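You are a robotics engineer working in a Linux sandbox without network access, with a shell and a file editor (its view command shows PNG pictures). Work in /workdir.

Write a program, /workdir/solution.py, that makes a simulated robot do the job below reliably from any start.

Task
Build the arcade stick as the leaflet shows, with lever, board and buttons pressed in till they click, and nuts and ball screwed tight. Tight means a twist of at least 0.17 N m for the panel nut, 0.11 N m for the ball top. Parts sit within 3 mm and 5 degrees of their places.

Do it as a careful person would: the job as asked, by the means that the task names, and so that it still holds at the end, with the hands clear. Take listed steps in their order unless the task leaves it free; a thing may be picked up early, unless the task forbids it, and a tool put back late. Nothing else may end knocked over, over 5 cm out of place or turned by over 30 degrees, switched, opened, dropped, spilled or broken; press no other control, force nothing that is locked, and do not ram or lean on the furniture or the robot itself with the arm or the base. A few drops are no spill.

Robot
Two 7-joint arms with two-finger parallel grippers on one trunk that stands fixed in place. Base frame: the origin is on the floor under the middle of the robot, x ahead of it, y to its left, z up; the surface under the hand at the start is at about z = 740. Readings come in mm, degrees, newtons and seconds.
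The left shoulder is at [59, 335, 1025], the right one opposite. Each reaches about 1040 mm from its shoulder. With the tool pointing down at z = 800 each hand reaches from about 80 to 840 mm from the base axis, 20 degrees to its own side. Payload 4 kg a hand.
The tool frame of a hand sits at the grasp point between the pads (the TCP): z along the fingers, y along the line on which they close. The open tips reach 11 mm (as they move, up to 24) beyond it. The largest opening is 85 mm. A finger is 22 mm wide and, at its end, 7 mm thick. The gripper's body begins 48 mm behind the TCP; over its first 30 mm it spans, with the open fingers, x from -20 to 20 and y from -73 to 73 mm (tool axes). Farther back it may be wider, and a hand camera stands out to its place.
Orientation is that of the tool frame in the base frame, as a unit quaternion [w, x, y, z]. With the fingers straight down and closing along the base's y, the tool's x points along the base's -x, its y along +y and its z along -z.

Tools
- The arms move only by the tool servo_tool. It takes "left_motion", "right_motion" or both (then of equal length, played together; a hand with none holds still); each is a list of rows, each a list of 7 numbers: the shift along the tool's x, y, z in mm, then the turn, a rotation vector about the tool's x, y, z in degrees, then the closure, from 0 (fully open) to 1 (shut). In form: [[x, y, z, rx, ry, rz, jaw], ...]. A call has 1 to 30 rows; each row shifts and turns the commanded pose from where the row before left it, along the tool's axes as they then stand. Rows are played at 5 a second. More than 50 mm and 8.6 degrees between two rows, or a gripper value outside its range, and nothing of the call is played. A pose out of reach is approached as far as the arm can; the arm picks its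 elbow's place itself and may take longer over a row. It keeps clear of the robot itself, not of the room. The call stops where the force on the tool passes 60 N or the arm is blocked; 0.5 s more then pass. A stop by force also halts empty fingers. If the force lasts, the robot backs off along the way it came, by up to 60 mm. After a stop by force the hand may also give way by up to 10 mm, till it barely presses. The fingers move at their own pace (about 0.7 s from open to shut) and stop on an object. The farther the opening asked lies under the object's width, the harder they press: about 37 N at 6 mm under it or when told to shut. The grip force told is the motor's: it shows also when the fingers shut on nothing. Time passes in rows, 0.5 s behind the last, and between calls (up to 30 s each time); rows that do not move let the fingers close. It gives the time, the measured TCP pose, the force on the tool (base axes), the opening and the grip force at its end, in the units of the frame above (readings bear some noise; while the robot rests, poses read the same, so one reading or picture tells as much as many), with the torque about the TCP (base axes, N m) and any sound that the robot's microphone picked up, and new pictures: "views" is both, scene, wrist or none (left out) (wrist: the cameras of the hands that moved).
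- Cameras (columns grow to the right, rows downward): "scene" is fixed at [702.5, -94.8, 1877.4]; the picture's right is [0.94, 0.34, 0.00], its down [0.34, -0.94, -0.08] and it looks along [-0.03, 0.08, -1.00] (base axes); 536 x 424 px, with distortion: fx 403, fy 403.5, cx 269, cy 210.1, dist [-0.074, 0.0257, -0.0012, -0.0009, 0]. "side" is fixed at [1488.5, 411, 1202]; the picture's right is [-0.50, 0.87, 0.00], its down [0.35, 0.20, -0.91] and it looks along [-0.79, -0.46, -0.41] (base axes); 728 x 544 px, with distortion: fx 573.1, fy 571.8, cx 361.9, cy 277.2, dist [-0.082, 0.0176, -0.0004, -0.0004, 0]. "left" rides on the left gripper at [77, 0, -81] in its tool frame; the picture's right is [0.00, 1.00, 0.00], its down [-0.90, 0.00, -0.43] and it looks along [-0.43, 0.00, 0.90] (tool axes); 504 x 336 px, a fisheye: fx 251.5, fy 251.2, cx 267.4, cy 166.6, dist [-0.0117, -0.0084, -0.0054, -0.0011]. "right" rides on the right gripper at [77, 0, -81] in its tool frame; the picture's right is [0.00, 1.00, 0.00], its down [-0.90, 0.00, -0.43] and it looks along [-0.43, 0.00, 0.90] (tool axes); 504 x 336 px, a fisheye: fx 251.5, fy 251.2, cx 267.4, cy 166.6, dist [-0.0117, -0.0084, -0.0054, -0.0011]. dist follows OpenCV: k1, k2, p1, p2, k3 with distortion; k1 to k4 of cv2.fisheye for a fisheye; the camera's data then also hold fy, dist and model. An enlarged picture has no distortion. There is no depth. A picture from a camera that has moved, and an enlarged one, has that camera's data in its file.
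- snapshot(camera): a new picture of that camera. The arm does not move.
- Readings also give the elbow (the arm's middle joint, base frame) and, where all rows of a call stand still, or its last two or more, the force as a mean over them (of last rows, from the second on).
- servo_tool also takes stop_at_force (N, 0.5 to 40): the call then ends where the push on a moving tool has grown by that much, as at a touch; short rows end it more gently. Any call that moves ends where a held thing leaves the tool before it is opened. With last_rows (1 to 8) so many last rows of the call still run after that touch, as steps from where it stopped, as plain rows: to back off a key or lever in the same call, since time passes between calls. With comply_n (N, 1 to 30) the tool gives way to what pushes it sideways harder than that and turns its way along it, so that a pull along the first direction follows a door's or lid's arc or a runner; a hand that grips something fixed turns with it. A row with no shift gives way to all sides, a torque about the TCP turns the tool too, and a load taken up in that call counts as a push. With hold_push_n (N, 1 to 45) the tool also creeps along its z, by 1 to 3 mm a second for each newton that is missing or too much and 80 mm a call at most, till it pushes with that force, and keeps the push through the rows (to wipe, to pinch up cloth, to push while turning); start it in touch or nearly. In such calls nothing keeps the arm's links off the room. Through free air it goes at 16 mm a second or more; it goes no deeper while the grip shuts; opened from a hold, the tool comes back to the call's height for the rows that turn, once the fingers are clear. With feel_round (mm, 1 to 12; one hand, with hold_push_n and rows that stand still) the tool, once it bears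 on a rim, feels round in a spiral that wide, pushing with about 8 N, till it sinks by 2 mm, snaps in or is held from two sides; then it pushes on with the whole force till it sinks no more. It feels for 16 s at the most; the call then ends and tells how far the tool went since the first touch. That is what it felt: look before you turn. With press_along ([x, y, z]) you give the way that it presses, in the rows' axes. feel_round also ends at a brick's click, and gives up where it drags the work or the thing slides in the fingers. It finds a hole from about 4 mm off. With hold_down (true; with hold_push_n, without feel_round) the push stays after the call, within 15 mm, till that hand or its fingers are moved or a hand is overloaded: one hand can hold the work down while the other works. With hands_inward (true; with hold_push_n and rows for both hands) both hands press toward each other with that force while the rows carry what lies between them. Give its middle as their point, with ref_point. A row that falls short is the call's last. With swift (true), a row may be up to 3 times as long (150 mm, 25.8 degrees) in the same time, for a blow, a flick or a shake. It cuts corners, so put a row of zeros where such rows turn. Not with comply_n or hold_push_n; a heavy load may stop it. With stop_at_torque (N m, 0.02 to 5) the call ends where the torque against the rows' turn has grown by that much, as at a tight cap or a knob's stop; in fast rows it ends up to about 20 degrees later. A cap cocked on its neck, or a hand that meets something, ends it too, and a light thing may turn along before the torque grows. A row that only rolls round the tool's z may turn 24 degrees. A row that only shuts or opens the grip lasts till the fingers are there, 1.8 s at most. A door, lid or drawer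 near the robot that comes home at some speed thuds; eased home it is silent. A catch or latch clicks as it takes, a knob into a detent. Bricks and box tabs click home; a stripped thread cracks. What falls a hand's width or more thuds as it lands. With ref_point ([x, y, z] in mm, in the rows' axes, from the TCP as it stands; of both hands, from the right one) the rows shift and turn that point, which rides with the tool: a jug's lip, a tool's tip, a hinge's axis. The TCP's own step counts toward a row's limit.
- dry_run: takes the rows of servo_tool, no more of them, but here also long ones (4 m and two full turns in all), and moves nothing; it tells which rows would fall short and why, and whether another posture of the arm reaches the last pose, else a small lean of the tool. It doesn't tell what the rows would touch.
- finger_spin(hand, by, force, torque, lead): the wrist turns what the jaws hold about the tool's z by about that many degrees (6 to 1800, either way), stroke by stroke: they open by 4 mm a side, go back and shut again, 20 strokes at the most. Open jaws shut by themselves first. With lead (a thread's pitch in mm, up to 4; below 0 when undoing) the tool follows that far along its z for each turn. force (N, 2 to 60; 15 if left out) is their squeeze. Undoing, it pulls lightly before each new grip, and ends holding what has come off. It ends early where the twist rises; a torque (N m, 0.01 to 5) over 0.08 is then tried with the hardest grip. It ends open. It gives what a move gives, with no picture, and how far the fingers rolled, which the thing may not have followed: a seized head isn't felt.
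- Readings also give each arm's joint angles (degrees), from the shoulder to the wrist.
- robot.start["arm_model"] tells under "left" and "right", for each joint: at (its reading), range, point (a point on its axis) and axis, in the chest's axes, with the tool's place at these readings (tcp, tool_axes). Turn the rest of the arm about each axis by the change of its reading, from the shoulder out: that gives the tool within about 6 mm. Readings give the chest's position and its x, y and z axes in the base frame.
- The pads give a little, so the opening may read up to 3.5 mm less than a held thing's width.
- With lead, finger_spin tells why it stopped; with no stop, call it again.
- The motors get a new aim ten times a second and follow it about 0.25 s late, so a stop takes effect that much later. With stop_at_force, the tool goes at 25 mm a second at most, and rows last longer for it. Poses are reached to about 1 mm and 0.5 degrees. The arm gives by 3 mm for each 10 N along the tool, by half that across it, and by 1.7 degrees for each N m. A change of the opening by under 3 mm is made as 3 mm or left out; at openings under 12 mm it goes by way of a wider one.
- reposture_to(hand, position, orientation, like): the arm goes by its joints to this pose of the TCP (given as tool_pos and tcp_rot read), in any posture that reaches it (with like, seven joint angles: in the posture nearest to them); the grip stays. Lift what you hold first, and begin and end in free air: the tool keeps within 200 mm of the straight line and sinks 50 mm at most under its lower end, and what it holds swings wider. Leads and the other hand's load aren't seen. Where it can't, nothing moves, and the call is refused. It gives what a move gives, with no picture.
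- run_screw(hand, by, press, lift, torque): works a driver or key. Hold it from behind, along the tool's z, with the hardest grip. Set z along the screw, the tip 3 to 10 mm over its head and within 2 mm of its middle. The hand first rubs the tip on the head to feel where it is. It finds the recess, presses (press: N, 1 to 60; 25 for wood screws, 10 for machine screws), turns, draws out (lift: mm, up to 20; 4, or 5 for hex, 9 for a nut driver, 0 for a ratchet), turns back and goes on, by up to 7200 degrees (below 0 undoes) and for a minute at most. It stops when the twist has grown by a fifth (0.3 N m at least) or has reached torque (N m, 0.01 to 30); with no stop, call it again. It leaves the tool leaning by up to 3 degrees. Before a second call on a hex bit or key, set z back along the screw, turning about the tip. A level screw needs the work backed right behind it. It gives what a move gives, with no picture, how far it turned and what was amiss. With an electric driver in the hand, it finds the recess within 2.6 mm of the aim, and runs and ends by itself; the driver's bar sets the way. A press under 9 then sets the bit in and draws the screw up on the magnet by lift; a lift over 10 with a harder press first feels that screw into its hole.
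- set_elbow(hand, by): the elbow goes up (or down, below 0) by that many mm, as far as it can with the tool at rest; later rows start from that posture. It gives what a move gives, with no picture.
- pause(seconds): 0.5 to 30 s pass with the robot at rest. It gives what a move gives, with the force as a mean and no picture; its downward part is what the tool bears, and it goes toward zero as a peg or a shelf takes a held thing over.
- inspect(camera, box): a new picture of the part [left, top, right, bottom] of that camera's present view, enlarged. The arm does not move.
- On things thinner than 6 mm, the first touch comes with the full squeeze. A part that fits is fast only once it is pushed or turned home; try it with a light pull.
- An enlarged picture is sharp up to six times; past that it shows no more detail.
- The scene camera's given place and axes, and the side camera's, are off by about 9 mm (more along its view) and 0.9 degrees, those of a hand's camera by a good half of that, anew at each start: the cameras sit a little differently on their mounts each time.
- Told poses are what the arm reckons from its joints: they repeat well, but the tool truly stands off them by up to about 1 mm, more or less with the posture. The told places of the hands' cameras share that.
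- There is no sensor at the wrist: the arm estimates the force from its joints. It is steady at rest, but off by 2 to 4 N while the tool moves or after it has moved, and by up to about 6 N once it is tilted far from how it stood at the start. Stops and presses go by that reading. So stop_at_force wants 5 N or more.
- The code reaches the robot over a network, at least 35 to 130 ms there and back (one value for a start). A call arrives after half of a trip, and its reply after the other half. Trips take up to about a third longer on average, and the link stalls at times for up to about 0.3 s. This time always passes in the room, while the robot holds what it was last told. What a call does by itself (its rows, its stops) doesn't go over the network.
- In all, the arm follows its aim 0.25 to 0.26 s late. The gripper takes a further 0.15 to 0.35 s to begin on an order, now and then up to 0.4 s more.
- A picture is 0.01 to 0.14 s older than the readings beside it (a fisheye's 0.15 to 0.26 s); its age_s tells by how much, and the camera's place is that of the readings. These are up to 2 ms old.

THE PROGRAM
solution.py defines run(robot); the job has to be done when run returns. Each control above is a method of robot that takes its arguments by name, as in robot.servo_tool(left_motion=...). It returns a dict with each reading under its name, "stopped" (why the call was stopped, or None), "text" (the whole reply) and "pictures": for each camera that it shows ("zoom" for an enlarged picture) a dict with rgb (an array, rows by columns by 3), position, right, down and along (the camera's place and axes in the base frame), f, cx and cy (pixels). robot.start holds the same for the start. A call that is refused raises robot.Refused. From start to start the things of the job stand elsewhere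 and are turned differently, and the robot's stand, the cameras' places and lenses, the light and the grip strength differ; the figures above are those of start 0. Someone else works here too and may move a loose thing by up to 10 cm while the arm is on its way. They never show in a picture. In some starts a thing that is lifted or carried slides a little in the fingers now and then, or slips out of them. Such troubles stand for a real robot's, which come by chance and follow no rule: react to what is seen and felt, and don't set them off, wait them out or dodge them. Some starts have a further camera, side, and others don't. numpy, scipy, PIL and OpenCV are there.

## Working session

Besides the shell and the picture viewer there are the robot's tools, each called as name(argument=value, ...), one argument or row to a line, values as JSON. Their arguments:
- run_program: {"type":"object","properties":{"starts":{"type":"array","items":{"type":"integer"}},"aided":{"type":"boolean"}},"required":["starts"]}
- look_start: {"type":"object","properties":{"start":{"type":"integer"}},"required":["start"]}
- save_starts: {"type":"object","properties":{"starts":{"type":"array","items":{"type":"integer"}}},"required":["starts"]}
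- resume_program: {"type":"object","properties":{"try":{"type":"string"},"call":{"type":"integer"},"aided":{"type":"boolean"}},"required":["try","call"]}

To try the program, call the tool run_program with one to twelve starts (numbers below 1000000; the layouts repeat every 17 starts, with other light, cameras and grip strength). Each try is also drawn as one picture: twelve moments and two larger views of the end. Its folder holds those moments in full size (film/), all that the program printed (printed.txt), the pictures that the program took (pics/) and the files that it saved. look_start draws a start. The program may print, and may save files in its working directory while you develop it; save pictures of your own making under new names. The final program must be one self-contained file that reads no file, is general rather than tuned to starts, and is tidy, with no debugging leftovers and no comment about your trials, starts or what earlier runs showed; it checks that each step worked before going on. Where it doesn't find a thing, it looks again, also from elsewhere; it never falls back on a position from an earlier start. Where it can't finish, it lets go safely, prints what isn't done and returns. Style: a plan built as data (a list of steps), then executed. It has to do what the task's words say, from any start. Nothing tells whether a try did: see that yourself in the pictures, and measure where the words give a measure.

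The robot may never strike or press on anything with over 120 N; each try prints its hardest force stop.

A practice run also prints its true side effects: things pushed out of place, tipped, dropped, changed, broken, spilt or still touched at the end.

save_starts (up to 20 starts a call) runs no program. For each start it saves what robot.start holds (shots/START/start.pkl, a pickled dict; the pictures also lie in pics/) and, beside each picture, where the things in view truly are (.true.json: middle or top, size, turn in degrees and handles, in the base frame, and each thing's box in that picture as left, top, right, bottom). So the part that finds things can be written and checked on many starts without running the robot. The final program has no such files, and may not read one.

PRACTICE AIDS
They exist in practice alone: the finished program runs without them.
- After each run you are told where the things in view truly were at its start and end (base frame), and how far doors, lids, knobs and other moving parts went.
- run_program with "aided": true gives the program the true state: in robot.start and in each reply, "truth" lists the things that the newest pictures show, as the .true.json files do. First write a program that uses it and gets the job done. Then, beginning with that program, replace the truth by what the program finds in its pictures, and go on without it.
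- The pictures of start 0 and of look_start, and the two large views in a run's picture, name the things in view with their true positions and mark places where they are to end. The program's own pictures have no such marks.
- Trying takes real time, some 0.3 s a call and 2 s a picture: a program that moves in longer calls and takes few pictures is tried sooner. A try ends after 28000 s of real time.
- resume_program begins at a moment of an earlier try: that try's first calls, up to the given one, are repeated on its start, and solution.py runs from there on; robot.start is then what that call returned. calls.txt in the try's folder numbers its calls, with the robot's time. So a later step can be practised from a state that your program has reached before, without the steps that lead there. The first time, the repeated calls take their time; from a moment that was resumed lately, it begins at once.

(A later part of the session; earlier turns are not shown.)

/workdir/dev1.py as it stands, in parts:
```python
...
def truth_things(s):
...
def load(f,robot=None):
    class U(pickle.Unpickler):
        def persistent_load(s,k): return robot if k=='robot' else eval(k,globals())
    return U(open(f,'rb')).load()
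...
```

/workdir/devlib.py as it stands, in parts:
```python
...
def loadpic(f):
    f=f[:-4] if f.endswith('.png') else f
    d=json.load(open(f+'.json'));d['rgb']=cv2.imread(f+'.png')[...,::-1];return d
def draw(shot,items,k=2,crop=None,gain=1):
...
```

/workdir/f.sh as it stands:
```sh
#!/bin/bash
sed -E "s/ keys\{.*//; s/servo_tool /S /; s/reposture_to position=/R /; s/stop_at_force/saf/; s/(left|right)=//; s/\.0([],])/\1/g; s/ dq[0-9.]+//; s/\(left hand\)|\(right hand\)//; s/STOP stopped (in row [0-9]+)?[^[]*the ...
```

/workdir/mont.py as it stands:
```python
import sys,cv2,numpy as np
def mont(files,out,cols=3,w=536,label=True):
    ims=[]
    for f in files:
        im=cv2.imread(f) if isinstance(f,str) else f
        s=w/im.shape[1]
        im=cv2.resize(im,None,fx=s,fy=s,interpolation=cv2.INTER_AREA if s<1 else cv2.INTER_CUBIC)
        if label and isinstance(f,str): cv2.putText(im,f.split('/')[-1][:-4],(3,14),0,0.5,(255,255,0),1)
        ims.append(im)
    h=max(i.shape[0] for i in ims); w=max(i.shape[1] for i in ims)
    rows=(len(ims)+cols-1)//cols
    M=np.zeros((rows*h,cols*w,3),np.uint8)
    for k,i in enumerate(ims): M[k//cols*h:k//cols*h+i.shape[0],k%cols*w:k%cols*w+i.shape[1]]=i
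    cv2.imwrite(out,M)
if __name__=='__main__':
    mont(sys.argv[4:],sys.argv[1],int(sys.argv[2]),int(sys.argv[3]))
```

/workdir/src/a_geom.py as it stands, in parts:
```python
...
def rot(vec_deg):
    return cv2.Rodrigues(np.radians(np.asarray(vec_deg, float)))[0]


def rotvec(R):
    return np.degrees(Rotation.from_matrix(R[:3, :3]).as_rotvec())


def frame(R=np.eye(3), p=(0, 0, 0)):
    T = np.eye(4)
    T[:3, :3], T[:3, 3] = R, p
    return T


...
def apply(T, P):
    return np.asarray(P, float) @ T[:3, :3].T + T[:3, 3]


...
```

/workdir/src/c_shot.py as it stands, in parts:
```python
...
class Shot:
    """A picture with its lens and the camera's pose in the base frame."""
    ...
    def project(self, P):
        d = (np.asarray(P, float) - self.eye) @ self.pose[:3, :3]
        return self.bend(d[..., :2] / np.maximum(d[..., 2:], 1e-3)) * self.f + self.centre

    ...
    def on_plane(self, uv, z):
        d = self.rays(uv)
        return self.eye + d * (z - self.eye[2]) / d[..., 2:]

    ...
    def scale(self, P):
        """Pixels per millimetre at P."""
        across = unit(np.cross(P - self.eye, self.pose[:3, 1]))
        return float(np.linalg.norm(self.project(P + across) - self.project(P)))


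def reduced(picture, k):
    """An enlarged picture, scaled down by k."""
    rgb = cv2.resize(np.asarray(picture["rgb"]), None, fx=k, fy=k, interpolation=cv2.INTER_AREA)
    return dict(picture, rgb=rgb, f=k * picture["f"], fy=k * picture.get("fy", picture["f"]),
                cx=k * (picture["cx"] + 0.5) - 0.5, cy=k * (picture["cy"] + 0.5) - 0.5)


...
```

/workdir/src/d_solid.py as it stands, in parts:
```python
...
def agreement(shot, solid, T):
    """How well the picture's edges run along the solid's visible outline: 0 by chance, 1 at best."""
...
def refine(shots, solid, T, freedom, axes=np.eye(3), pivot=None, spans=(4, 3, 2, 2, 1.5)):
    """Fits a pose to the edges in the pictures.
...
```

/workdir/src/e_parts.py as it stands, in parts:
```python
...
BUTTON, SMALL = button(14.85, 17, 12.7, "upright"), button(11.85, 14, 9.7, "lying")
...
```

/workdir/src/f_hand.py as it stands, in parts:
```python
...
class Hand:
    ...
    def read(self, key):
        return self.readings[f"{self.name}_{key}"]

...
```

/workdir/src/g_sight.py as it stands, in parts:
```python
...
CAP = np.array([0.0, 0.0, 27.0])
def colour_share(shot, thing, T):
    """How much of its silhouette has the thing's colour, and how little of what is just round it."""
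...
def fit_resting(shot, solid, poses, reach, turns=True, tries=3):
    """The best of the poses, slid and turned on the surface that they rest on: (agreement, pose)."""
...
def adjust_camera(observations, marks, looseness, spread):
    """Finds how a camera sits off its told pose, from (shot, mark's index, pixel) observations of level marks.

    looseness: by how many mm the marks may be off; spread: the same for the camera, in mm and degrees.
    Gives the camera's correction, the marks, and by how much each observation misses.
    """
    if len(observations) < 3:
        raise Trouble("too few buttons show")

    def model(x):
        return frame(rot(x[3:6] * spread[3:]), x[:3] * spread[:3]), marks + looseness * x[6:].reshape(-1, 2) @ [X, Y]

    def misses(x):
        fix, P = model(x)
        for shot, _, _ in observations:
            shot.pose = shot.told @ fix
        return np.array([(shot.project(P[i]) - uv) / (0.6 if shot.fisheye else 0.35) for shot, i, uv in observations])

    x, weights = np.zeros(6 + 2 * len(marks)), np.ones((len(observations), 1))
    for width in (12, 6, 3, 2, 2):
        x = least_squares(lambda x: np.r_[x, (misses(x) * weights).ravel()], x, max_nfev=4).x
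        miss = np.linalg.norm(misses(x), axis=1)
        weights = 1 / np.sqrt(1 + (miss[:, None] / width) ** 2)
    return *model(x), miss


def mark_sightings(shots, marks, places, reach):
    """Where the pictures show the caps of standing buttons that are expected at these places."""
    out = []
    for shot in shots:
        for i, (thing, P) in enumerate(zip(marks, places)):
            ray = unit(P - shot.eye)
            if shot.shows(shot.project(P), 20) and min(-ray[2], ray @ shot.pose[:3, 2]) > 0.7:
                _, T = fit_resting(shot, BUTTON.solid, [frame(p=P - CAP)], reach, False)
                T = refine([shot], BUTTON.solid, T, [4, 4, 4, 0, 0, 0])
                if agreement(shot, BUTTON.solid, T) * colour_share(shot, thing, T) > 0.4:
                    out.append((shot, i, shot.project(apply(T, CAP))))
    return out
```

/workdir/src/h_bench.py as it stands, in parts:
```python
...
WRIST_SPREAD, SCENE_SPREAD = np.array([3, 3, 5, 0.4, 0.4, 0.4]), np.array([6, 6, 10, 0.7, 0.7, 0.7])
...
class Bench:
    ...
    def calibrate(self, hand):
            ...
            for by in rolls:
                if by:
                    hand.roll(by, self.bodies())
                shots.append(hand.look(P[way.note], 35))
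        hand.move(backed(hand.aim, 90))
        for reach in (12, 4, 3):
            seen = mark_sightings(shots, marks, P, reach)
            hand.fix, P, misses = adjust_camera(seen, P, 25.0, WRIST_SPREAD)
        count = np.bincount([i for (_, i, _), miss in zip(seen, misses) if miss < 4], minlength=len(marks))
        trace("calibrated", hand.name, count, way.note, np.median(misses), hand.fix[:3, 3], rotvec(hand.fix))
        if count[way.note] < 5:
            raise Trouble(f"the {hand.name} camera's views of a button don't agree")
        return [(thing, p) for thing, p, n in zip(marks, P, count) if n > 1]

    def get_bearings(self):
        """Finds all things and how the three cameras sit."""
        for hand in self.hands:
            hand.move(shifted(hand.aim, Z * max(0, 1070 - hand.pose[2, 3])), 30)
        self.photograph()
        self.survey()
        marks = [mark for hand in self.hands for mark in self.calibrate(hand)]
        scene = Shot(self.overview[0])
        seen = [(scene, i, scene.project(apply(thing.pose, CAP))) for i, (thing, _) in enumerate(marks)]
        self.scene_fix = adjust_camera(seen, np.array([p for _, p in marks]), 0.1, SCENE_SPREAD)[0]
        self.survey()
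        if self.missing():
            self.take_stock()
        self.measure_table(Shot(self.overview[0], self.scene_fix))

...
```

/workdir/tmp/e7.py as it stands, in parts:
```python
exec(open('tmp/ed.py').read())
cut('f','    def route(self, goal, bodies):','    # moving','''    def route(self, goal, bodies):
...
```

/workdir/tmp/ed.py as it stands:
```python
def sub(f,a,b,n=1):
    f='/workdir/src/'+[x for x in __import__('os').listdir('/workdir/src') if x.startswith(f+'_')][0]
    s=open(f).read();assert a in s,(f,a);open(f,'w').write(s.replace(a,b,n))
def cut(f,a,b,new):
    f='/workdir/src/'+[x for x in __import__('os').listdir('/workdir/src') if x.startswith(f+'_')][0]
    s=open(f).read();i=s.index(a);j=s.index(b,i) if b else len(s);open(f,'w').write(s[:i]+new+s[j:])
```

```bash
cd /workdir && r=runs/045_start; sed -n '/checkpoint s3/,$p' ${r}35/log.txt | sed -n '/took board/,$p' | tac | sed -n '1,/took board/p' | tac | head -48 | ./f.sh 160; n=$(ls ${r}35/v*.jpg | tail -4); python3 mont.py tmp/m.png 4 480 $n ${r}41/v018.jpg ${r}41/v020.jpg ${r}41/v021.jpg ${r}41/v022.jpg
```

```text
## took board 33.80 34
295 t564.8 S 6r[0,0,-70,0,0,0]j1.00 -> l [490.2,0,836.9] F[-1.2,-0.8,-0.5] M[0.15,-0.19,-0.03] w33.8 g38.8  
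296 t566.5 R [618.6, 118.5, 842.5] -> l [619.3,118.5,842.4] F[-1.3,-2.4,-0.1] M[0.47,-0.12,0.14] w33.8 g38.6 q[20,50,0,68,0,63,-24]  
297 t567.3 S 1r[0,0,0,0,0,0]j1.00 -> l [619,118.1,842.6] F[-1.6,-2.5,-0.5] M[0.47,-0.15,0.12] w33.8 g38.7  
298 tNone snapshot camera=left pic46
## locate case 0.44 [-4.74 -9.09 1.09] 1.70 v018
299 t569.5 S 1r[0,0,0,0,0,0]j1.00 cpu1.3 -> l [619,118,842.6] F[-1.6,-2.5,-0.5] M[0.46,-0.15,0.12] w33.8 g39.7  
300 tNone inspect camera=left box=[197, 56, 345, 203] pic47
## seat 0.07 [0.11 0.39 0. ] [576.67 150.01] -175.19 v019
301 t570.5 S 1r[0,0,0,0,0,0]j1.00 -> l [619,118,842.6] F[-1.6,-2.5,-0.5] M[0.46,-0.15,0.12] w33.8 g38.5  
302 tNone inspect camera=left box=[166, 129, 356, 319] pic48
## load board [0.57 0.77 0.68] 5.52 [-2.15 -0.57 5.52] [-0.17 -0.34 0.38] v020
303 t571.8 S 2r[33.1,7.2,20.5,0.2,0.3,-2.1]j1.00 -> l [652.3,113,821.5] F[-1.1,-2.2,1.3] M[0.12,0.02,0.11] w33.8 g38.8  
304 t573.0 S 3r[-0.1,0.1,24,0,0,-0]j1.00 -> l [652,113.8,798.2] F[-0.6,-1.5,1.8] M[0.22,-0.09,-0.03] w33.8 g38.7  
305 t574.6 S 5r[-0,0.1,11.3,0,0,0]j1.00 saf=7 -> l [652.5,113.4,786.8] F[-0.1,-2.7,-0.2] M[0.45,-0.03,0.21] w33.8 g38.6  
## down 0.88 [ 0.39 -0.15]
306 t575.8 S 1r[0,0,0,0,0,0]j0.44 -> l [652.7,116.6,786.1] F[-0.1,1.3,2.5] M[0.19,0.01,0.06] w47.2 g0.1  
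307 t576.8 S 2r[-2.2,-0.6,-10.8,0,0,0]j0.44 -> l [650.2,115.8,797] F[0.9,0.9,-1.9] M[0.18,0.12,0.07] w47.2 g0.0  
308 t578.2 S 1r[0,0,0,0,0,0]j0.79 -> l [650.2,113.8,797.4] F[0.6,-2.7,2.4] M[0.38,0.17,-0.02] w18.4 g0.0  
309 t579.4 S 3r[0,0,0,0,0,0]j0.79 -> l [650.2,113.8,797.4] F[0.7,-2.7,2.4] M[0.37,0.18,-0.01] w18.4 g0.1  
310 t580.8 S 4r[-0,0,8.9,0,0,0]j0.79 saf=7 -> l [650,113.9,788.5] F[-1.4,-1.9,1.3] M[0.27,-0.29,0.28] w18.4 g0.0  
## touch [ 0.13 -0.02 -2.09]
311 t582.6 S 6r[-0.6,-0.2,5,0,0,0]j0.79 -> l [649.2,114.4,783.4] F[0.3,-2.5,2.1] M[0.19,0.04,0.26] w18.4 g0.1  
312 t584.4 S 6r[0.2,0.2,5,0,0,0]j0.79 -> l [649.8,114,782.3] F[-3.2,-0.2,7.8] M[0.02,-0.04,0.14] w18.4 g0.2  
313 t586.2 S 6r[-0.9,-0.6,5,0,0,0]j0.79 -> l [650.7,113.6,781.8] F[-3.3,0.7,13.8] M[-0.16,-0.04,0.13] w18.4 g0.1  
314 t588.0 S 6r[-1.3,-1.1,5,0,0,0]j0.79 -> l [650.6,113.8,781.7] F[-3.3,-0.2,18.9] M[-0.19,-0.07,0.15] w18.4 g0.2  
315 t589.8 S 6r[-1.3,-0.8,5,0,0,0]j0.79 -> l [650.6,113.9,781.6] F[-5.5,0.2,24.9] M[-0.29,0.03,0.12] w18.4 g0.4  
316 t591.6 S 6r[-1.9,-0.9,5,0,0,0]j0.79 -> l [650.5,114,781.5] F[-5.9,1.6,31] M[-0.56,0.08,0.12] w18.4 g0.0  
317 t593.4 S 6r[-1.9,-1.2,5,0,0,0]j0.79 -> l [650.5,114.4,781.7] F[-6.2,0.5,37.2] M[-0.55,0.1,0.11] w18.4 g0.6  
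318 t595.2 S 6r[-2,-0.7,4.6,0,0,0]j0.79 -> l [650.4,114.5,781.6] F[-4.1,0.6,41] M[-0.68,0.21,0.1] w18.7 g1.3  
319 t596.9 S 5r[-1.4,-0.7,3.4,0,0,0]j0.79 -> l [650.4,114.6,781.5] F[-3.7,-0.2,45.7] M[-0.69,0.18,0.14] w18.7 g1.2  
320 t598.3 S 4r[-1.3,-0.4,2,0,0,0]j0.79 -> l [650.3,114.7,781.5] F[-2.8,0.7,48.2] M[-0.88,0.12,0.19] w18.7 g2.0  
321 t600.1 S 4r[-1,-0.6,1.5,0,0,0]j0.79 -> l [651,114.2,781.2] F[-1.1,-2.7,1.9] M[0.27,0,0.02] w18.4 g0.0 STOP stopped in row 4 : the arm was blocked (hand on s
## pressed [-1.8 0. -0.5] [ 1.13 0.28 -9.39] []
322 t603.8 S 15r[0,0,0,0,0,0]j0.79 hold_push_n=45 -> l [653.8,113.5,780.7] F[-17.8,6.2,44.2] M[-0.64,0.44,-0.08] w18.7 g1.5  ['stops so far: 1']
## leaned [-18.5  8.9 41.8] [ 3.93 -0.42 -9.89] []
323 t606.4 S 10r[0,0,0,0,0,0]j0.79 hold_push_n=1 -> l [650.7,115.4,782.7] F[-0.5,-0.8,1] M[0.01,0.02,0.1] w18.4 g0.1  ['stops so far: 1']
324 t607.8 S 4r[-0.5,1.9,-17.9,2.8,-1.9,-0.2]j0.79 -> l [650.2,114,801.6] F[-0.7,-2,1.5] M[0.31,0,0.05] w18.4 g0.0  ['stops so far: 1']
325 t608.6 S 1r[-0,0,3.1,0,-0,0]j0.79 -> l [650,113.9,797.7] F[-1.3,-3,-1.9] M[0.41,-0.09,0.22] w18.4 g0.0  ['stops so far: 1']
326 t609.4 S 1r[0,0,0,0,0,0]j0.79 -> l [650,113.9,797.9] F[-1.3,-2.9,-1.8] M[0.4,-0.08,0.23] w18.4 g0.0  ['stops so far: 1']
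327 t610.6 S 3r[0,0,0,0,-0,-0]j0.79 -> l [650,113.9,797.9] F[-1.3,-2.9,-1.8] M[0.4,-0.08,0.23] w18.4 g0.1  ['stops so far: 1']
328 t612.0 S 4r[-0,0,8.9,0,-0,0]j0.79 saf=7 -> l [649.9,113.4,788.2] F[-0.2,-1.7,1] M[0.3,0.03,0.16] w18.4 g0.0  ['stops so far: 1']
## touch [ 0.03 -0.52 -2.39]
329 t613.8 S 6r[0.3,-0.5,5,0,0,0]j0.79 -> l [650,114.4,783.3] F[0,-1.9,0.9] M[0.29,-0.05,0.39] w18.4 g0.1  ['stops so far: 1']
330 t615.6 S 6r[0.2,0,5,0,0,0]j0.79 -> l [650.4,114.2,781.7] F[-3.6,-0.7,7] M[0.18,-0.12,0.24] w18.4 g0.1  ['stops so far: 1']
331 t617.4 S 6r[-0.8,-0.5,5,0,0,0]j0.79 -> l [650.5,114.4,781.5] F[-4.7,0,13.2] M[0.03,0.05,0.19] w18.0 g0.0  ['stops so far: 1']
332 t619.3 S 6r[-1.1,-0.6,5,0,0,0]j0.79 -> l [650.5,114.4,781.4] F[-5.5,0.8,19.5] M[-0.08,0.09,0.16] w18.0 g0.0  ['stops so far: 1']
333 t621.1 S 6r[-1.3,-0.8,5,0,0,0]j0.79 -> l [650.4,114.7,781.3] F[-5.4,0.4,25.3] M[-0.22,0.09,0.17] w18.4 g0.0  ['stops so far: 1']
```

View /workdir/tmp/m.png

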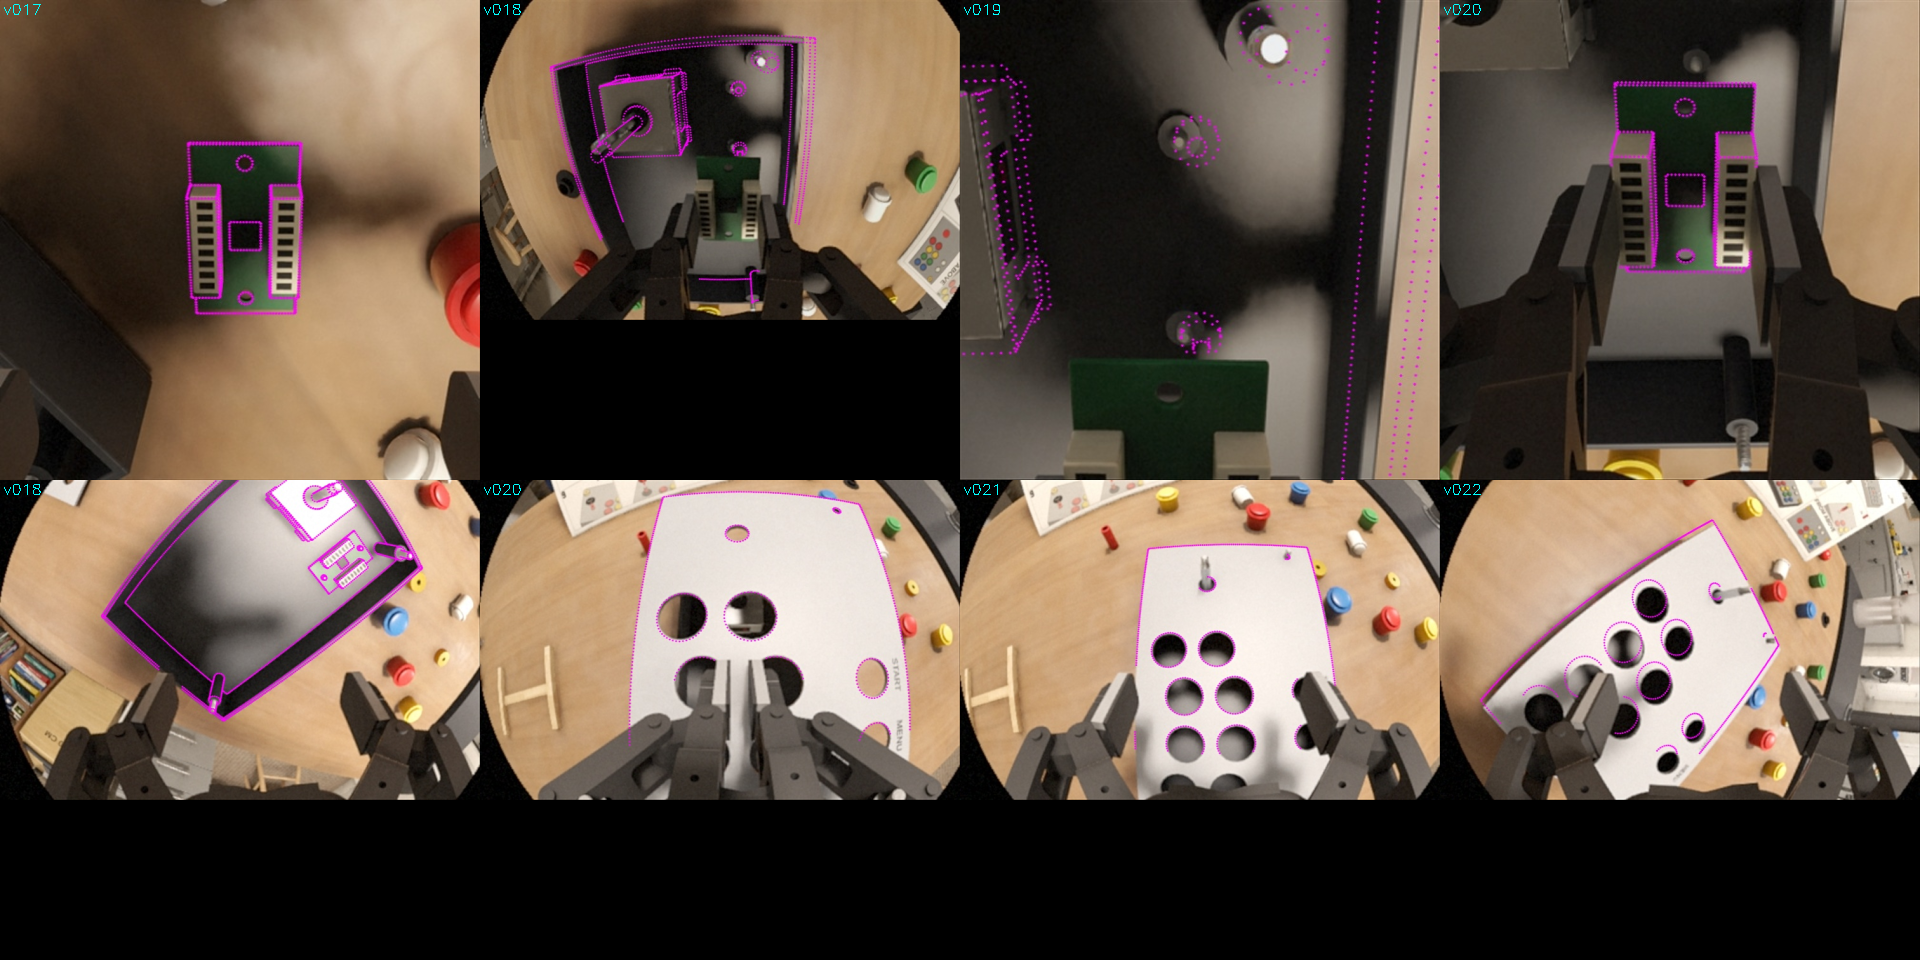

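```bash
cd /workdir && grep -h "calibrated" runs/045_start*/log.txt; cat > tmp/cal.py <<'E'
exec(open('/workdir/dev1.py').read())
def pics(run): return sorted(glob.glob(f'runs/{run}/pics/*.png'),key=lambda f:int(os.path.basename(f).split('_')[0]))
for s in (34,35,41,45):
    run=f'045_start{s}';b=load(f'runs/{run}/s1.pkl');fs=pics(run);tt=[t for t in truth_things(s) if t.kind is BUTTON]
    marks=[t for t in b.things if t.kind is BUTTON]
    P=np.array([apply(min(tt,key=lambda u:np.linalg.norm(u.middle-t.middle)).pose,CAP) for t in marks])
    est=np.array([apply(t.pose,CAP) for t in marks]);bad=np.linalg.norm(P-est,axis=1)>8;P[bad]=est[bad]
    for h in b.hands:
        i=[k for k,f in enumerate(fs) if f.endswith(f'_{h.name}.png') and not os.path.basename(f).startswith('000')][0]
        shots=[Shot(loadpic(f),h.fix) for f in fs[i:i+9]]
        seen=mark_sightings(shots,marks,P,5);f0=[sh.f.copy() for sh in shots]
        seen=[o for o in seen if not bad[o[1]]]
        def res(x,free):
            fix=frame(rot(x[3:6]*.4),x[:3]*3);Q=P+x[7:9]@[X,Y]+.35*x[9:].reshape(-1,2)@[X,Y]
            for sh,f in zip(shots,f0): sh.pose=sh.told@fix;sh.f=f*(1+.01*x[6]*free)
            return np.r_[x,np.array([(sh.project(Q[i])-uv)/(.5 if sh.fisheye else .5*sh.f[0]/251) for sh,i,uv in seen]).ravel()]
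        o=f'{s} {h.name} n{len(seen)} was {h.fix[:3,3]} {rotvec(h.fix)}'
        for free in (0,1):
            r=least_squares(res,np.zeros(9+16),args=(free,),loss='soft_l1');x=r.x
            o+=f'\n     {x[:3]*3} {x[3:6]*.4} f{x[6]*free:.2f}% cost {r.cost:.1f}'
        print(o)
E
python3 tmp/cal.py
```

```text
## calibrated left [0 0 1 9 2 3 0 0] 3 0.93 [-1.54 1.43 3.86] [-0.31 0.19 0.13]
## calibrated right [0 0 2 9 2 3 0 0] 3 0.93 [-2.92 -0.6 -1.22] [ 0.26 -0.13 0.01]
## calibrated left [0 0 0 6 2 1 0 3] 3 1.19 [ 3.7 -3.99 -0.7 ] [-0.1  0.06 0.12]
## calibrated right [0 0 0 9 1 1 0 3] 3 1.30 [-1.1 -3.04 5.52] [ 0.03 -0.1  0.02]
## calibrated left [0 0 2 0 3 0 2 9] 7 0.65 [-1.91 4.54 -3.18] [-0.24 0.04 0.13]
## calibrated right [0 0 3 0 3 0 3 9] 7 1.24 [-1.94 -1.41 -7.69] [-0.05 0.05 0.15]
## calibrated left [2 0 3 0 0 0 9 3] 6 0.80 [-2.84 0.95 1.49] [-0.31 0.  0.16]
## calibrated right [9 0 0 2 0 3 2 0] 0 0.84 [6.3 4.87 0.54] [-0.19 0.13 -0.05]
34 left n15 was [-1.54  1.43  3.86] [-0.31  0.19  0.13]
     [-1.93  0.26  2.32] [-0.73  0.33 -0.07] f-0.00% cost 8.4
     [-1.92  0.21  1.99] [-0.75  0.33 -0.07] f0.12% cost 8.4
34 right n16 was [-2.92 -0.6  -1.22] [ 0.26 -0.13  0.01]
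     [-3.69 -1.49 -2.37] [-0.06  0.14 -0.33] f-0.00% cost 13.0
     [-3.64 -1.23 -0.64] [ 0.    0.13 -0.34] f-0.64% cost 12.7
35 left n15 was [ 3.7  -3.99 -0.7 ] [-0.1   0.06  0.12]
     [ 4.2  -4.22 -7.41] [-0.29  0.06 -0.2 ] f-0.00% cost 32.6
     [ 4.12 -4.45 -2.  ] [-0.33  0.06 -0.19] f-1.95% cost 31.4
35 right n14 was [-1.1  -3.04  5.52] [ 0.03 -0.1   0.02]
     [-1.38 -3.08  6.47] [-0.05  0.06  0.11] f-0.00% cost 10.5
     [-1.4  -3.18  5.99] [-0.08  0.07  0.11] f0.19% cost 10.4
41 left n17 was [-1.91  4.54 -3.18] [-0.24  0.04  0.13]
     [-1.97  6.04  0.83] [0.18 0.15 0.24] f-0.00% cost 12.0
     [-2.01  5.96  0.11] [0.16 0.16 0.24] f0.28% cost 11.9
41 right n19 was [-1.94 -1.41 -7.69] [-0.05  0.05  0.15]
     [-2.03 -0.95 -5.24] [-0.01  0.1   0.06] f0.00% cost 12.1
     [-2.04 -0.76 -4.14] [0.04 0.11 0.06] f-0.42% cost 12.0
45 left n17 was [-2.84  0.95  1.49] [-0.31  0.    0.16]
     [-3.11  0.36  1.09] [-0.5   0.12  0.21] f0.00% cost 7.4
     [-3.11  0.35  1.04] [-0.5   0.12  0.21] f0.02% cost 7.4
45 right n17 was [6.3  4.87 0.54] [-0.19  0.13 -0.05]
     [6.83 5.89 3.32] [ 0.05 -0.07  0.61] f-0.00% cost 14.6
     [6.89 5.64 1.6 ] [-0.01 -0.08  0.61] f0.62% cost 14.2
```

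```bash
cd /workdir && cat > tmp/cal2.py <<'E'
exec(open('/workdir/dev1.py').read())
def pics(run): return sorted(glob.glob(f'runs/{run}/pics/*.png'),key=lambda f:int(os.path.basename(f).split('_')[0]))
run='045_start35';b=load(f'runs/{run}/s1.pkl');fs=pics(run);h=b.hands[0]
marks=[t for t in b.things if t.kind is BUTTON];P=np.array([apply(t.pose,CAP) for t in marks])
i=[k for k,f in enumerate(fs) if f.endswith(f'_{h.name}.png') and not os.path.basename(f).startswith('000')][0]
shots=[Shot(loadpic(f),h.fix) for f in fs[i:i+9]]
shots=[s if s.fisheye else Shot(reduced(loadpic(f),min(1,3/s.scale(P[3]))),h.fix) for s,f in zip(shots,fs[i:i+9])]
ims=[]
for sh in shots:
    s,T=fit_resting(sh,BUTTON.solid,[frame(p=P[3]-CAP)],5,False);T2=refine([sh],BUTTON.solid,T,[4,4,4,0,0,0])
    print(T[:3,3],T2[:3,3],agreement(sh,BUTTON.solid,T2).__round__(2),sh.on_plane(sh.project(apply(T2,CAP)),767)[:2])
    ims.append(draw(sh,[(BUTTON.solid,T2)],300,(P[3]-Z*8,32),1.4))
cv2.imwrite('tmp/m.png',np.hstack(ims[3:]))
E
python3 tmp/cal2.py; sed -n '/survey/,/calibrated left/p' runs/045_start35/log.txt | head -34 | ./f.sh 150 | grep -v "1r\[0,0"
```

```text
[239.87 -37.45 740.  ] [239.82 -37.43 739.99] 0.86 [239.83 -37.42]
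[240.75 -39.21 740.  ] [240.45 -39.2  737.51] 0.93 [241.   -39.51]
[239.89 -39.91 740.  ] [239.82 -40.   739.67] 0.85 [239.79 -39.84]
[239.22 -40.13 740.  ] [239.22 -40.13 740.  ] 0.0 [239.22 -40.13]
[239.22 -40.13 740.  ] [239.22 -40.13 740.  ] 0.0 [239.22 -40.13]
[239.22 -40.13 740.  ] [239.22 -40.13 740.  ] 0.0 [239.22 -40.13]
[239.22 -40.13 740.  ] [240.07 -39.6  738.68] 0.0 [241.62 -38.42]
[239.22 -40.13 740.  ] [239.22 -40.13 740.  ] 0.0 [239.22 -40.13]
[239.22 -40.13 740.  ] [239.22 -40.13 740.  ] 0.0 [239.22 -40.13]
## survey [] 
17 t34.5 R [428.9, 455.4, 1034.8] cpu11.7 -> l [429,454.3,1034.9] F[0.5,-1.8,0.4] M[0.3,0.06,0.09] w85.3 g0.0 q[-22,12,-4,94,1,73,12]  
18 t37.0 R [437.8, 210.6, 960.9] -> l [437.4,210,960.4] F[0,-1.8,-0.2] M[0.35,0.09,0.11] w85.3 g0.1 q[16,17,-2,103,1,60,23]  
19 t39.4 R [289.5, 16.9, 892] -> l [288.4,16.8,892.2] F[-1.5,-1,0] M[0.15,0.02,0.14] w85.3 g0.1 q[52,22,-2,111,2,47,35]  
21 t47.0 R [289.5, 16.9, 892] -> l [289.3,16.8,891.7] F[-0.5,-1.1,-0.1] M[0.16,-0.04,-0.08] w85.3 g0.1 q[53,22,-1,111,1,47,-84]  
23 tNone snapshot camera=left pic11
24 t54.7 R [289.5, 16.9, 892] -> l [289.5,16.8,891.9] F[0.9,-2.3,-0.3] M[0.44,0.15,0.03] w85.3 g0.0 q[50,22,-4,111,2,47,34]  
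26 tNone snapshot camera=left pic12
27 t62.3 R [289.5, 16.9, 892] -> l [289.6,17.1,891.8] F[-0.9,-2.3,0] M[0.33,-0.11,0.14] w85.3 g0.0 q[48,22,-8,111,4,47,152]  
29 tNone snapshot camera=left pic13
30 t64.5 S 1r[-9.7,17.5,0,0,0,0]j0.00 -> l [306.8,26.8,892.3] F[-1,-2.4,1.7] M[0.36,0.01,0.29] w85.3 g0.1  
32 tNone inspect camera=left box=[224, 108, 303, 188] pic14
33 t72.3 R [306.6, 27.2, 892] -> l [306.7,27.3,892.1] F[0.2,-1.9,-0.5] M[0.15,0.13,0.14] w85.3 g0.1 q[44,23,-9,110,4,48,35]  
35 tNone inspect camera=left box=[223, 108, 302, 188] pic15
36 t80.0 R [306.6, 27.2, 892] -> l [306.9,27.3,892.1] F[-0.4,-1,-0.4] M[0.02,0.01,0.01] w85.3 g0.0 q[46,22,-6,110,3,47,-84]  
38 tNone inspect camera=left box=[223, 109, 302, 189] pic16
39 t82.5 S 5r[0,0,91,0,0,0]j0.00 -> l [306.7,27.8,801.1] F[-1.3,-1.9,0.9] M[0.35,-0.12,0.15] w85.3 g0.2  
41 tNone inspect camera=left box=[198, 145, 324, 270] pic17
42 t90.3 R [306.6, 27.2, 801] -> l [306.2,27.1,801.1] F[0.2,-0.7,0.5] M[0.09,0.18,0] w85.3 g0.0 q[46,33,-7,116,7,31,32]  
44 tNone inspect camera=left box=[197, 145, 324, 271] pic18
45 t97.9 R [306.6, 27.2, 801] -> l [306.4,27.1,801.5] F[1.5,-0.7,0.9] M[0.09,0.28,0.13] w85.3 g0.0 q[44,33,-10,116,10,32,150]  
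47 tNone inspect camera=left box=[199, 144, 324, 270] pic19
48 t100.4 S 5r[0,0,-90,0,0,0]j0.00 -> l [306.1,27.2,891.4] F[-0.6,-1.7,0.3] M[0.21,0.03,-0.03] w85.3 g0.0  
## calibrated left [0 0 0 6 2 1 0 3] 3 1.19 [ 3.7 -3.99 -0.7 ] [-0.1  0.06 0.12]
```

View /workdir/tmp/m.png

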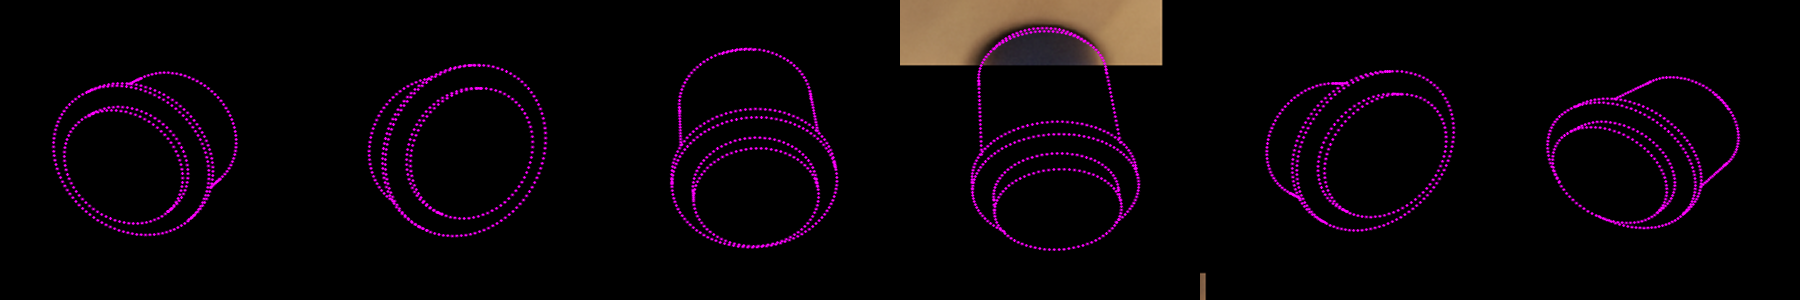

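```bash
cd /workdir && sed -i 's/P\[3\]/P[7]/g' tmp/cal2.py && python3 tmp/cal2.py
```

```text
[306.2   27.58 740.  ] [305.94  27.14 738.36] 0.88 [306.38  27.36]
[306.75  27.3  740.  ] [306.82  27.48 739.41] 0.84 [306.76  27.22]
[306.97  27.74 740.  ] [307.14  27.69 739.47] 0.84 [306.92  27.77]
[307.54  26.52 740.  ] [310.04  25.44 731.01] 0.91 [306.99  27.3 ]
[306.45  27.24 740.  ] [307.11  30.54 732.09] 0.91 [306.98  27.43]
[307.28  27.31 740.  ] [305.34  26.22 733.51] 0.89 [307.58  27.42]
[306.2   26.89 740.  ] [304.92  25.99 737.33] 0.57 [306.59  26.87]
[306.79  27.53 740.  ] [307.   28.9 737.6] 0.58 [306.91  27.2 ]
[306.77  26.68 740.  ] [309.13  25.19 733.7 ] 0.89 [305.44  27.53]
```

View /workdir/tmp/m.png

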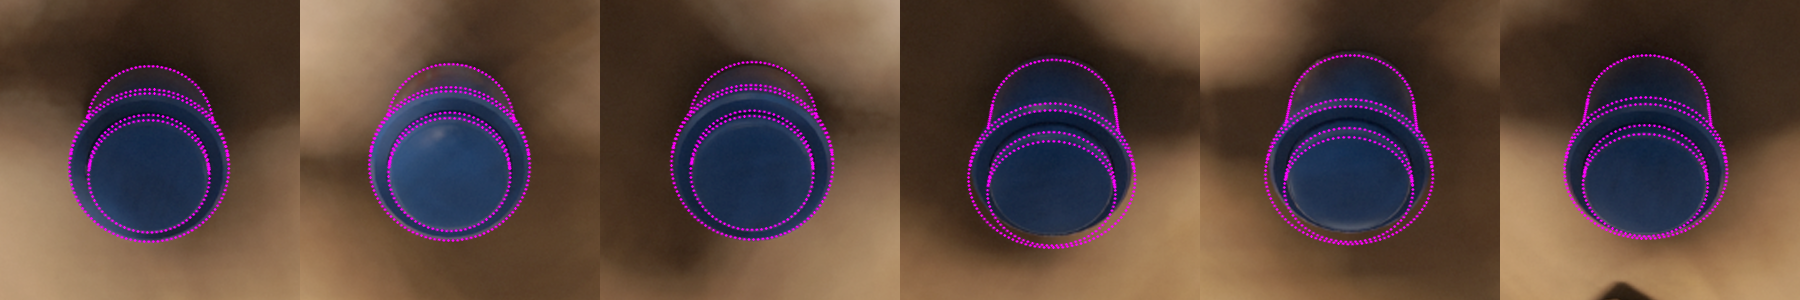

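```bash
cd /workdir && sed -n '/^def refine/,$p' src/d_solid.py; python3 - <<'E'
exec(open('tmp/ed.py').read())
sub('g','''from (shot, mark's index, pixel) observations of level marks.
''','''from (shot, mark's index, pixel, distance) observations of level marks.
''')
sub('g','''        for shot, _, _ in observations:
            shot.pose = shot.told @ fix
        return np.array([(shot.project(P[i]) - uv) / (0.6 if shot.fisheye else 0.35) for shot, i, uv in observations])
''','''        for shot, *_ in observations:
            shot.pose = shot.told @ fix
        return np.array([[*(shot.project(P[i]) - uv) / (0.6 if shot.fisheye else 0.5),
                          (np.linalg.norm(P[i] - shot.eye) / far - 1) / 0.01 if far else 0] for shot, i, uv, far in observations])
''')
cut('g','''                _, T = fit_resting(shot, BUTTON.solid, [frame(p=P - CAP)], reach, False)''',None,'''                starts = [fit_resting(shot, BUTTON.solid, [frame(p=P - CAP + ray * off)], reach, False, 1)[1] for off in (0, -7, 7)]
                T = max((refine([shot], BUTTON.solid, T, [4, 4, 4, 0, 0, 0]) for T in starts), key=lambda T: agreement(shot, BUTTON.solid, T))
                if agreement(shot, BUTTON.solid, T) * colour_share(shot, thing, T) > 0.4:
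                    seen = apply(T, CAP)
                    out.append((shot, i, shot.project(seen), None if shot.fisheye else np.linalg.norm(seen - shot.eye)))
    return out
''')
sub('h','[i for (_, i, _), miss in zip(seen, misses) if miss < 4]','[i for (_, i, *_), miss in zip(seen, misses) if miss < 4]')
sub('h','scene.project(apply(thing.pose, CAP))) for','scene.project(apply(thing.pose, CAP)), None) for')
E
cat > tmp/cal3.py <<'E'
exec(open('/workdir/dev1.py').read())
def pics(run): return sorted(glob.glob(f'runs/{run}/pics/*.png'),key=lambda f:int(os.path.basename(f).split('_')[0]))
for run in [f'045_start{s}' for s in (34,35,41,45)]+['041_start35','041_start41']:
    s=int(run[-2:]);b=load(f'runs/{run}/s1.pkl');fs=pics(run)
    marks=[t for t in b.things if t.kind is BUTTON]
    for h in b.hands:
        P=np.array([apply(t.pose,CAP) for t in marks]);t0=time.time()
        i=[k for k,f in enumerate(fs) if f.endswith(f'_{h.name}.png') and not os.path.basename(f).startswith('000')][0]
        shots=[Shot(loadpic(f),h.fix) for f in fs[i:i+9]];sh=shots[-1];j=np.linalg.norm(sh.project(P)-sh.size/2,axis=1).argmin()
        shots=[s_ if s_.fisheye else Shot(reduced(loadpic(f),min(1,3/s_.scale(P[j]))),h.fix) for s_,f in zip(shots,fs[i:i+9])]
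        for reach in (12,4,3):
            seen=mark_sightings(shots,marks,P,reach);fix,P,miss=adjust_camera(seen,P,25.,WRIST_SPREAD)
        print(run,h.name,'was',h.fix[:3,3],'now',fix[:3,3],rotvec(fix),np.median(miss).round(2),(miss>4).sum(),np.array([far-np.linalg.norm(P[i]-sh.eye) for sh,i,uv,far in seen if far]).round(1),round(time.time()-t0))
E
python3 tmp/cal3.py
```

```text
def refine(shots, solid, T, freedom, axes=np.eye(3), pivot=None, spans=(4, 3, 2, 2, 1.5)):
    """Fits a pose to the edges in the pictures.

    freedom: how far it may plausibly shift (mm) and turn (degrees) along the given axes.
    """
    start, centre = T, apply(T, solid.middle) if pivot is None else pivot
    freedom, total = np.asarray(freedom, float), np.zeros(6)

    def moved(p):
        return shifted(turned(start, axes @ p[3:], centre), axes @ p[:3])

    for span in spans:
        rows, offsets, weights = [], [], []
        for shot in shots:
            P, uv, normal, _ = outline(shot, solid, T)
            if not len(P):
                continue
            offset, weight = edge_offsets(shot, uv, normal, span)
            shifts = [axes[:, k] for k in range(3)] + [np.radians(np.cross(axes[:, k], P - centre)) for k in range(3)]
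            rows.append(np.column_stack([((shot.project(P + 0.1 * d) - uv) * normal).sum(1) * 10 for d in shifts]))
            offsets.append(offset)
            weights.append(weight)
        if not rows:
            return T
        J, offset, weight = np.vstack(rows) * freedom, np.concatenate(offsets), np.concatenate(weights)
        step, prior = np.zeros(6), total / np.maximum(freedom, 1e-9)
        for width in span * np.array([0.8, 0.5, 0.35, 0.3, 0.3]):
            w = weight / (1 + ((offset - J @ step) / width) ** 2) ** 2
            step = np.linalg.solve(J.T @ (w[:, None] * J) + 3 * np.eye(6), J.T @ (w * offset) - 3 * prior)
        total = total + step * freedom
        T = moved(total)
    return T
045_start34 left was [-1.54  1.43  3.86] now [-1.68 -0.03  0.51] [-0.76  0.23  0.13] 1.02 0 [ 1.2  1.5  2.   1.4 -0.2 -0.2] 4
045_start34 right was [-2.92 -0.6  -1.22] now [-3.06 -2.13 -4.66] [-0.2  -0.09  0.01] 1.15 0 [ 0.9  3.   0.8 -0.4  1.5 -0.1] 4
045_start35 left was [ 3.7  -3.99 -0.7 ] now [ 3.93 -4.04 -8.33] [-0.27  0.03 -0.01] 1.15 0 [2.3 1.3 2.8 0.4 0.  1.1] 4
045_start35 right was [-1.1  -3.04  5.52] now [-1.12 -3.36  5.4 ] [-0.07 -0.09  0.05] 1.14 0 [ 1.7  1.   0.6 -0.3  0.1 -0.4] 4
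045_start41 left was [-1.91  4.54 -3.18] now [-1.92  5.16 -1.48] [-0.04  0.06  0.21] 0.98 0 [-0.4  0.3  1.3  0.4 -0.9 -1. ] 5
045_start41 right was [-1.94 -1.41 -7.69] now [-1.98 -1.13 -6.81] [0.02 0.07 0.18] 1.07 0 [ 0.8  0.8 -0.  -0.8 -0.1 -0.2] 5
045_start45 left was [-2.84  0.95  1.49] now [-3.04 -0.21 -0.85] [-0.66  0.05  0.17] 1.07 0 [ 1.2  1.   2.2  0.6 -0.6 -0.4] 4
045_start45 right was [6.3  4.87 0.54] now [6.21 5.08 1.2 ] [-0.13  0.15 -0.02] 0.81 0 [ 1.3  0.8  0.1 -0.5 -0.2 -0.4] 4
041_start35 left was [ 4.02 -2.48 -4.33] now [ 4.12 -4.13 -8.51] [-0.27 -0.02 -0.05] 1.66 0 [2.7 0.9 3.2 0.6 0.3 0.8] 4
041_start35 right was [-1.23 -3.08  5.75] now [-1.22 -3.39  5.13] [-0.06 -0.06  0.03] 0.94 0 [ 1.6 -0.5  0.2 -0.6  0.3  0. ] 4
041_start41 left was [-2.32  4.32 -2.72] now [-2.29  4.78 -1.24] [-0.15  0.16  0.15] 1.04 0 [ 0.4  0.   1.4  0.4 -1.1 -0.8] 4
041_start41 right was [-2.21 -1.21 -6.76] now [-2.22 -1.19 -6.52] [0.02 0.16 0.15] 0.69 0 [ 0.9  0.8  0.6 -0.5  0.1 -0.2] 5
```

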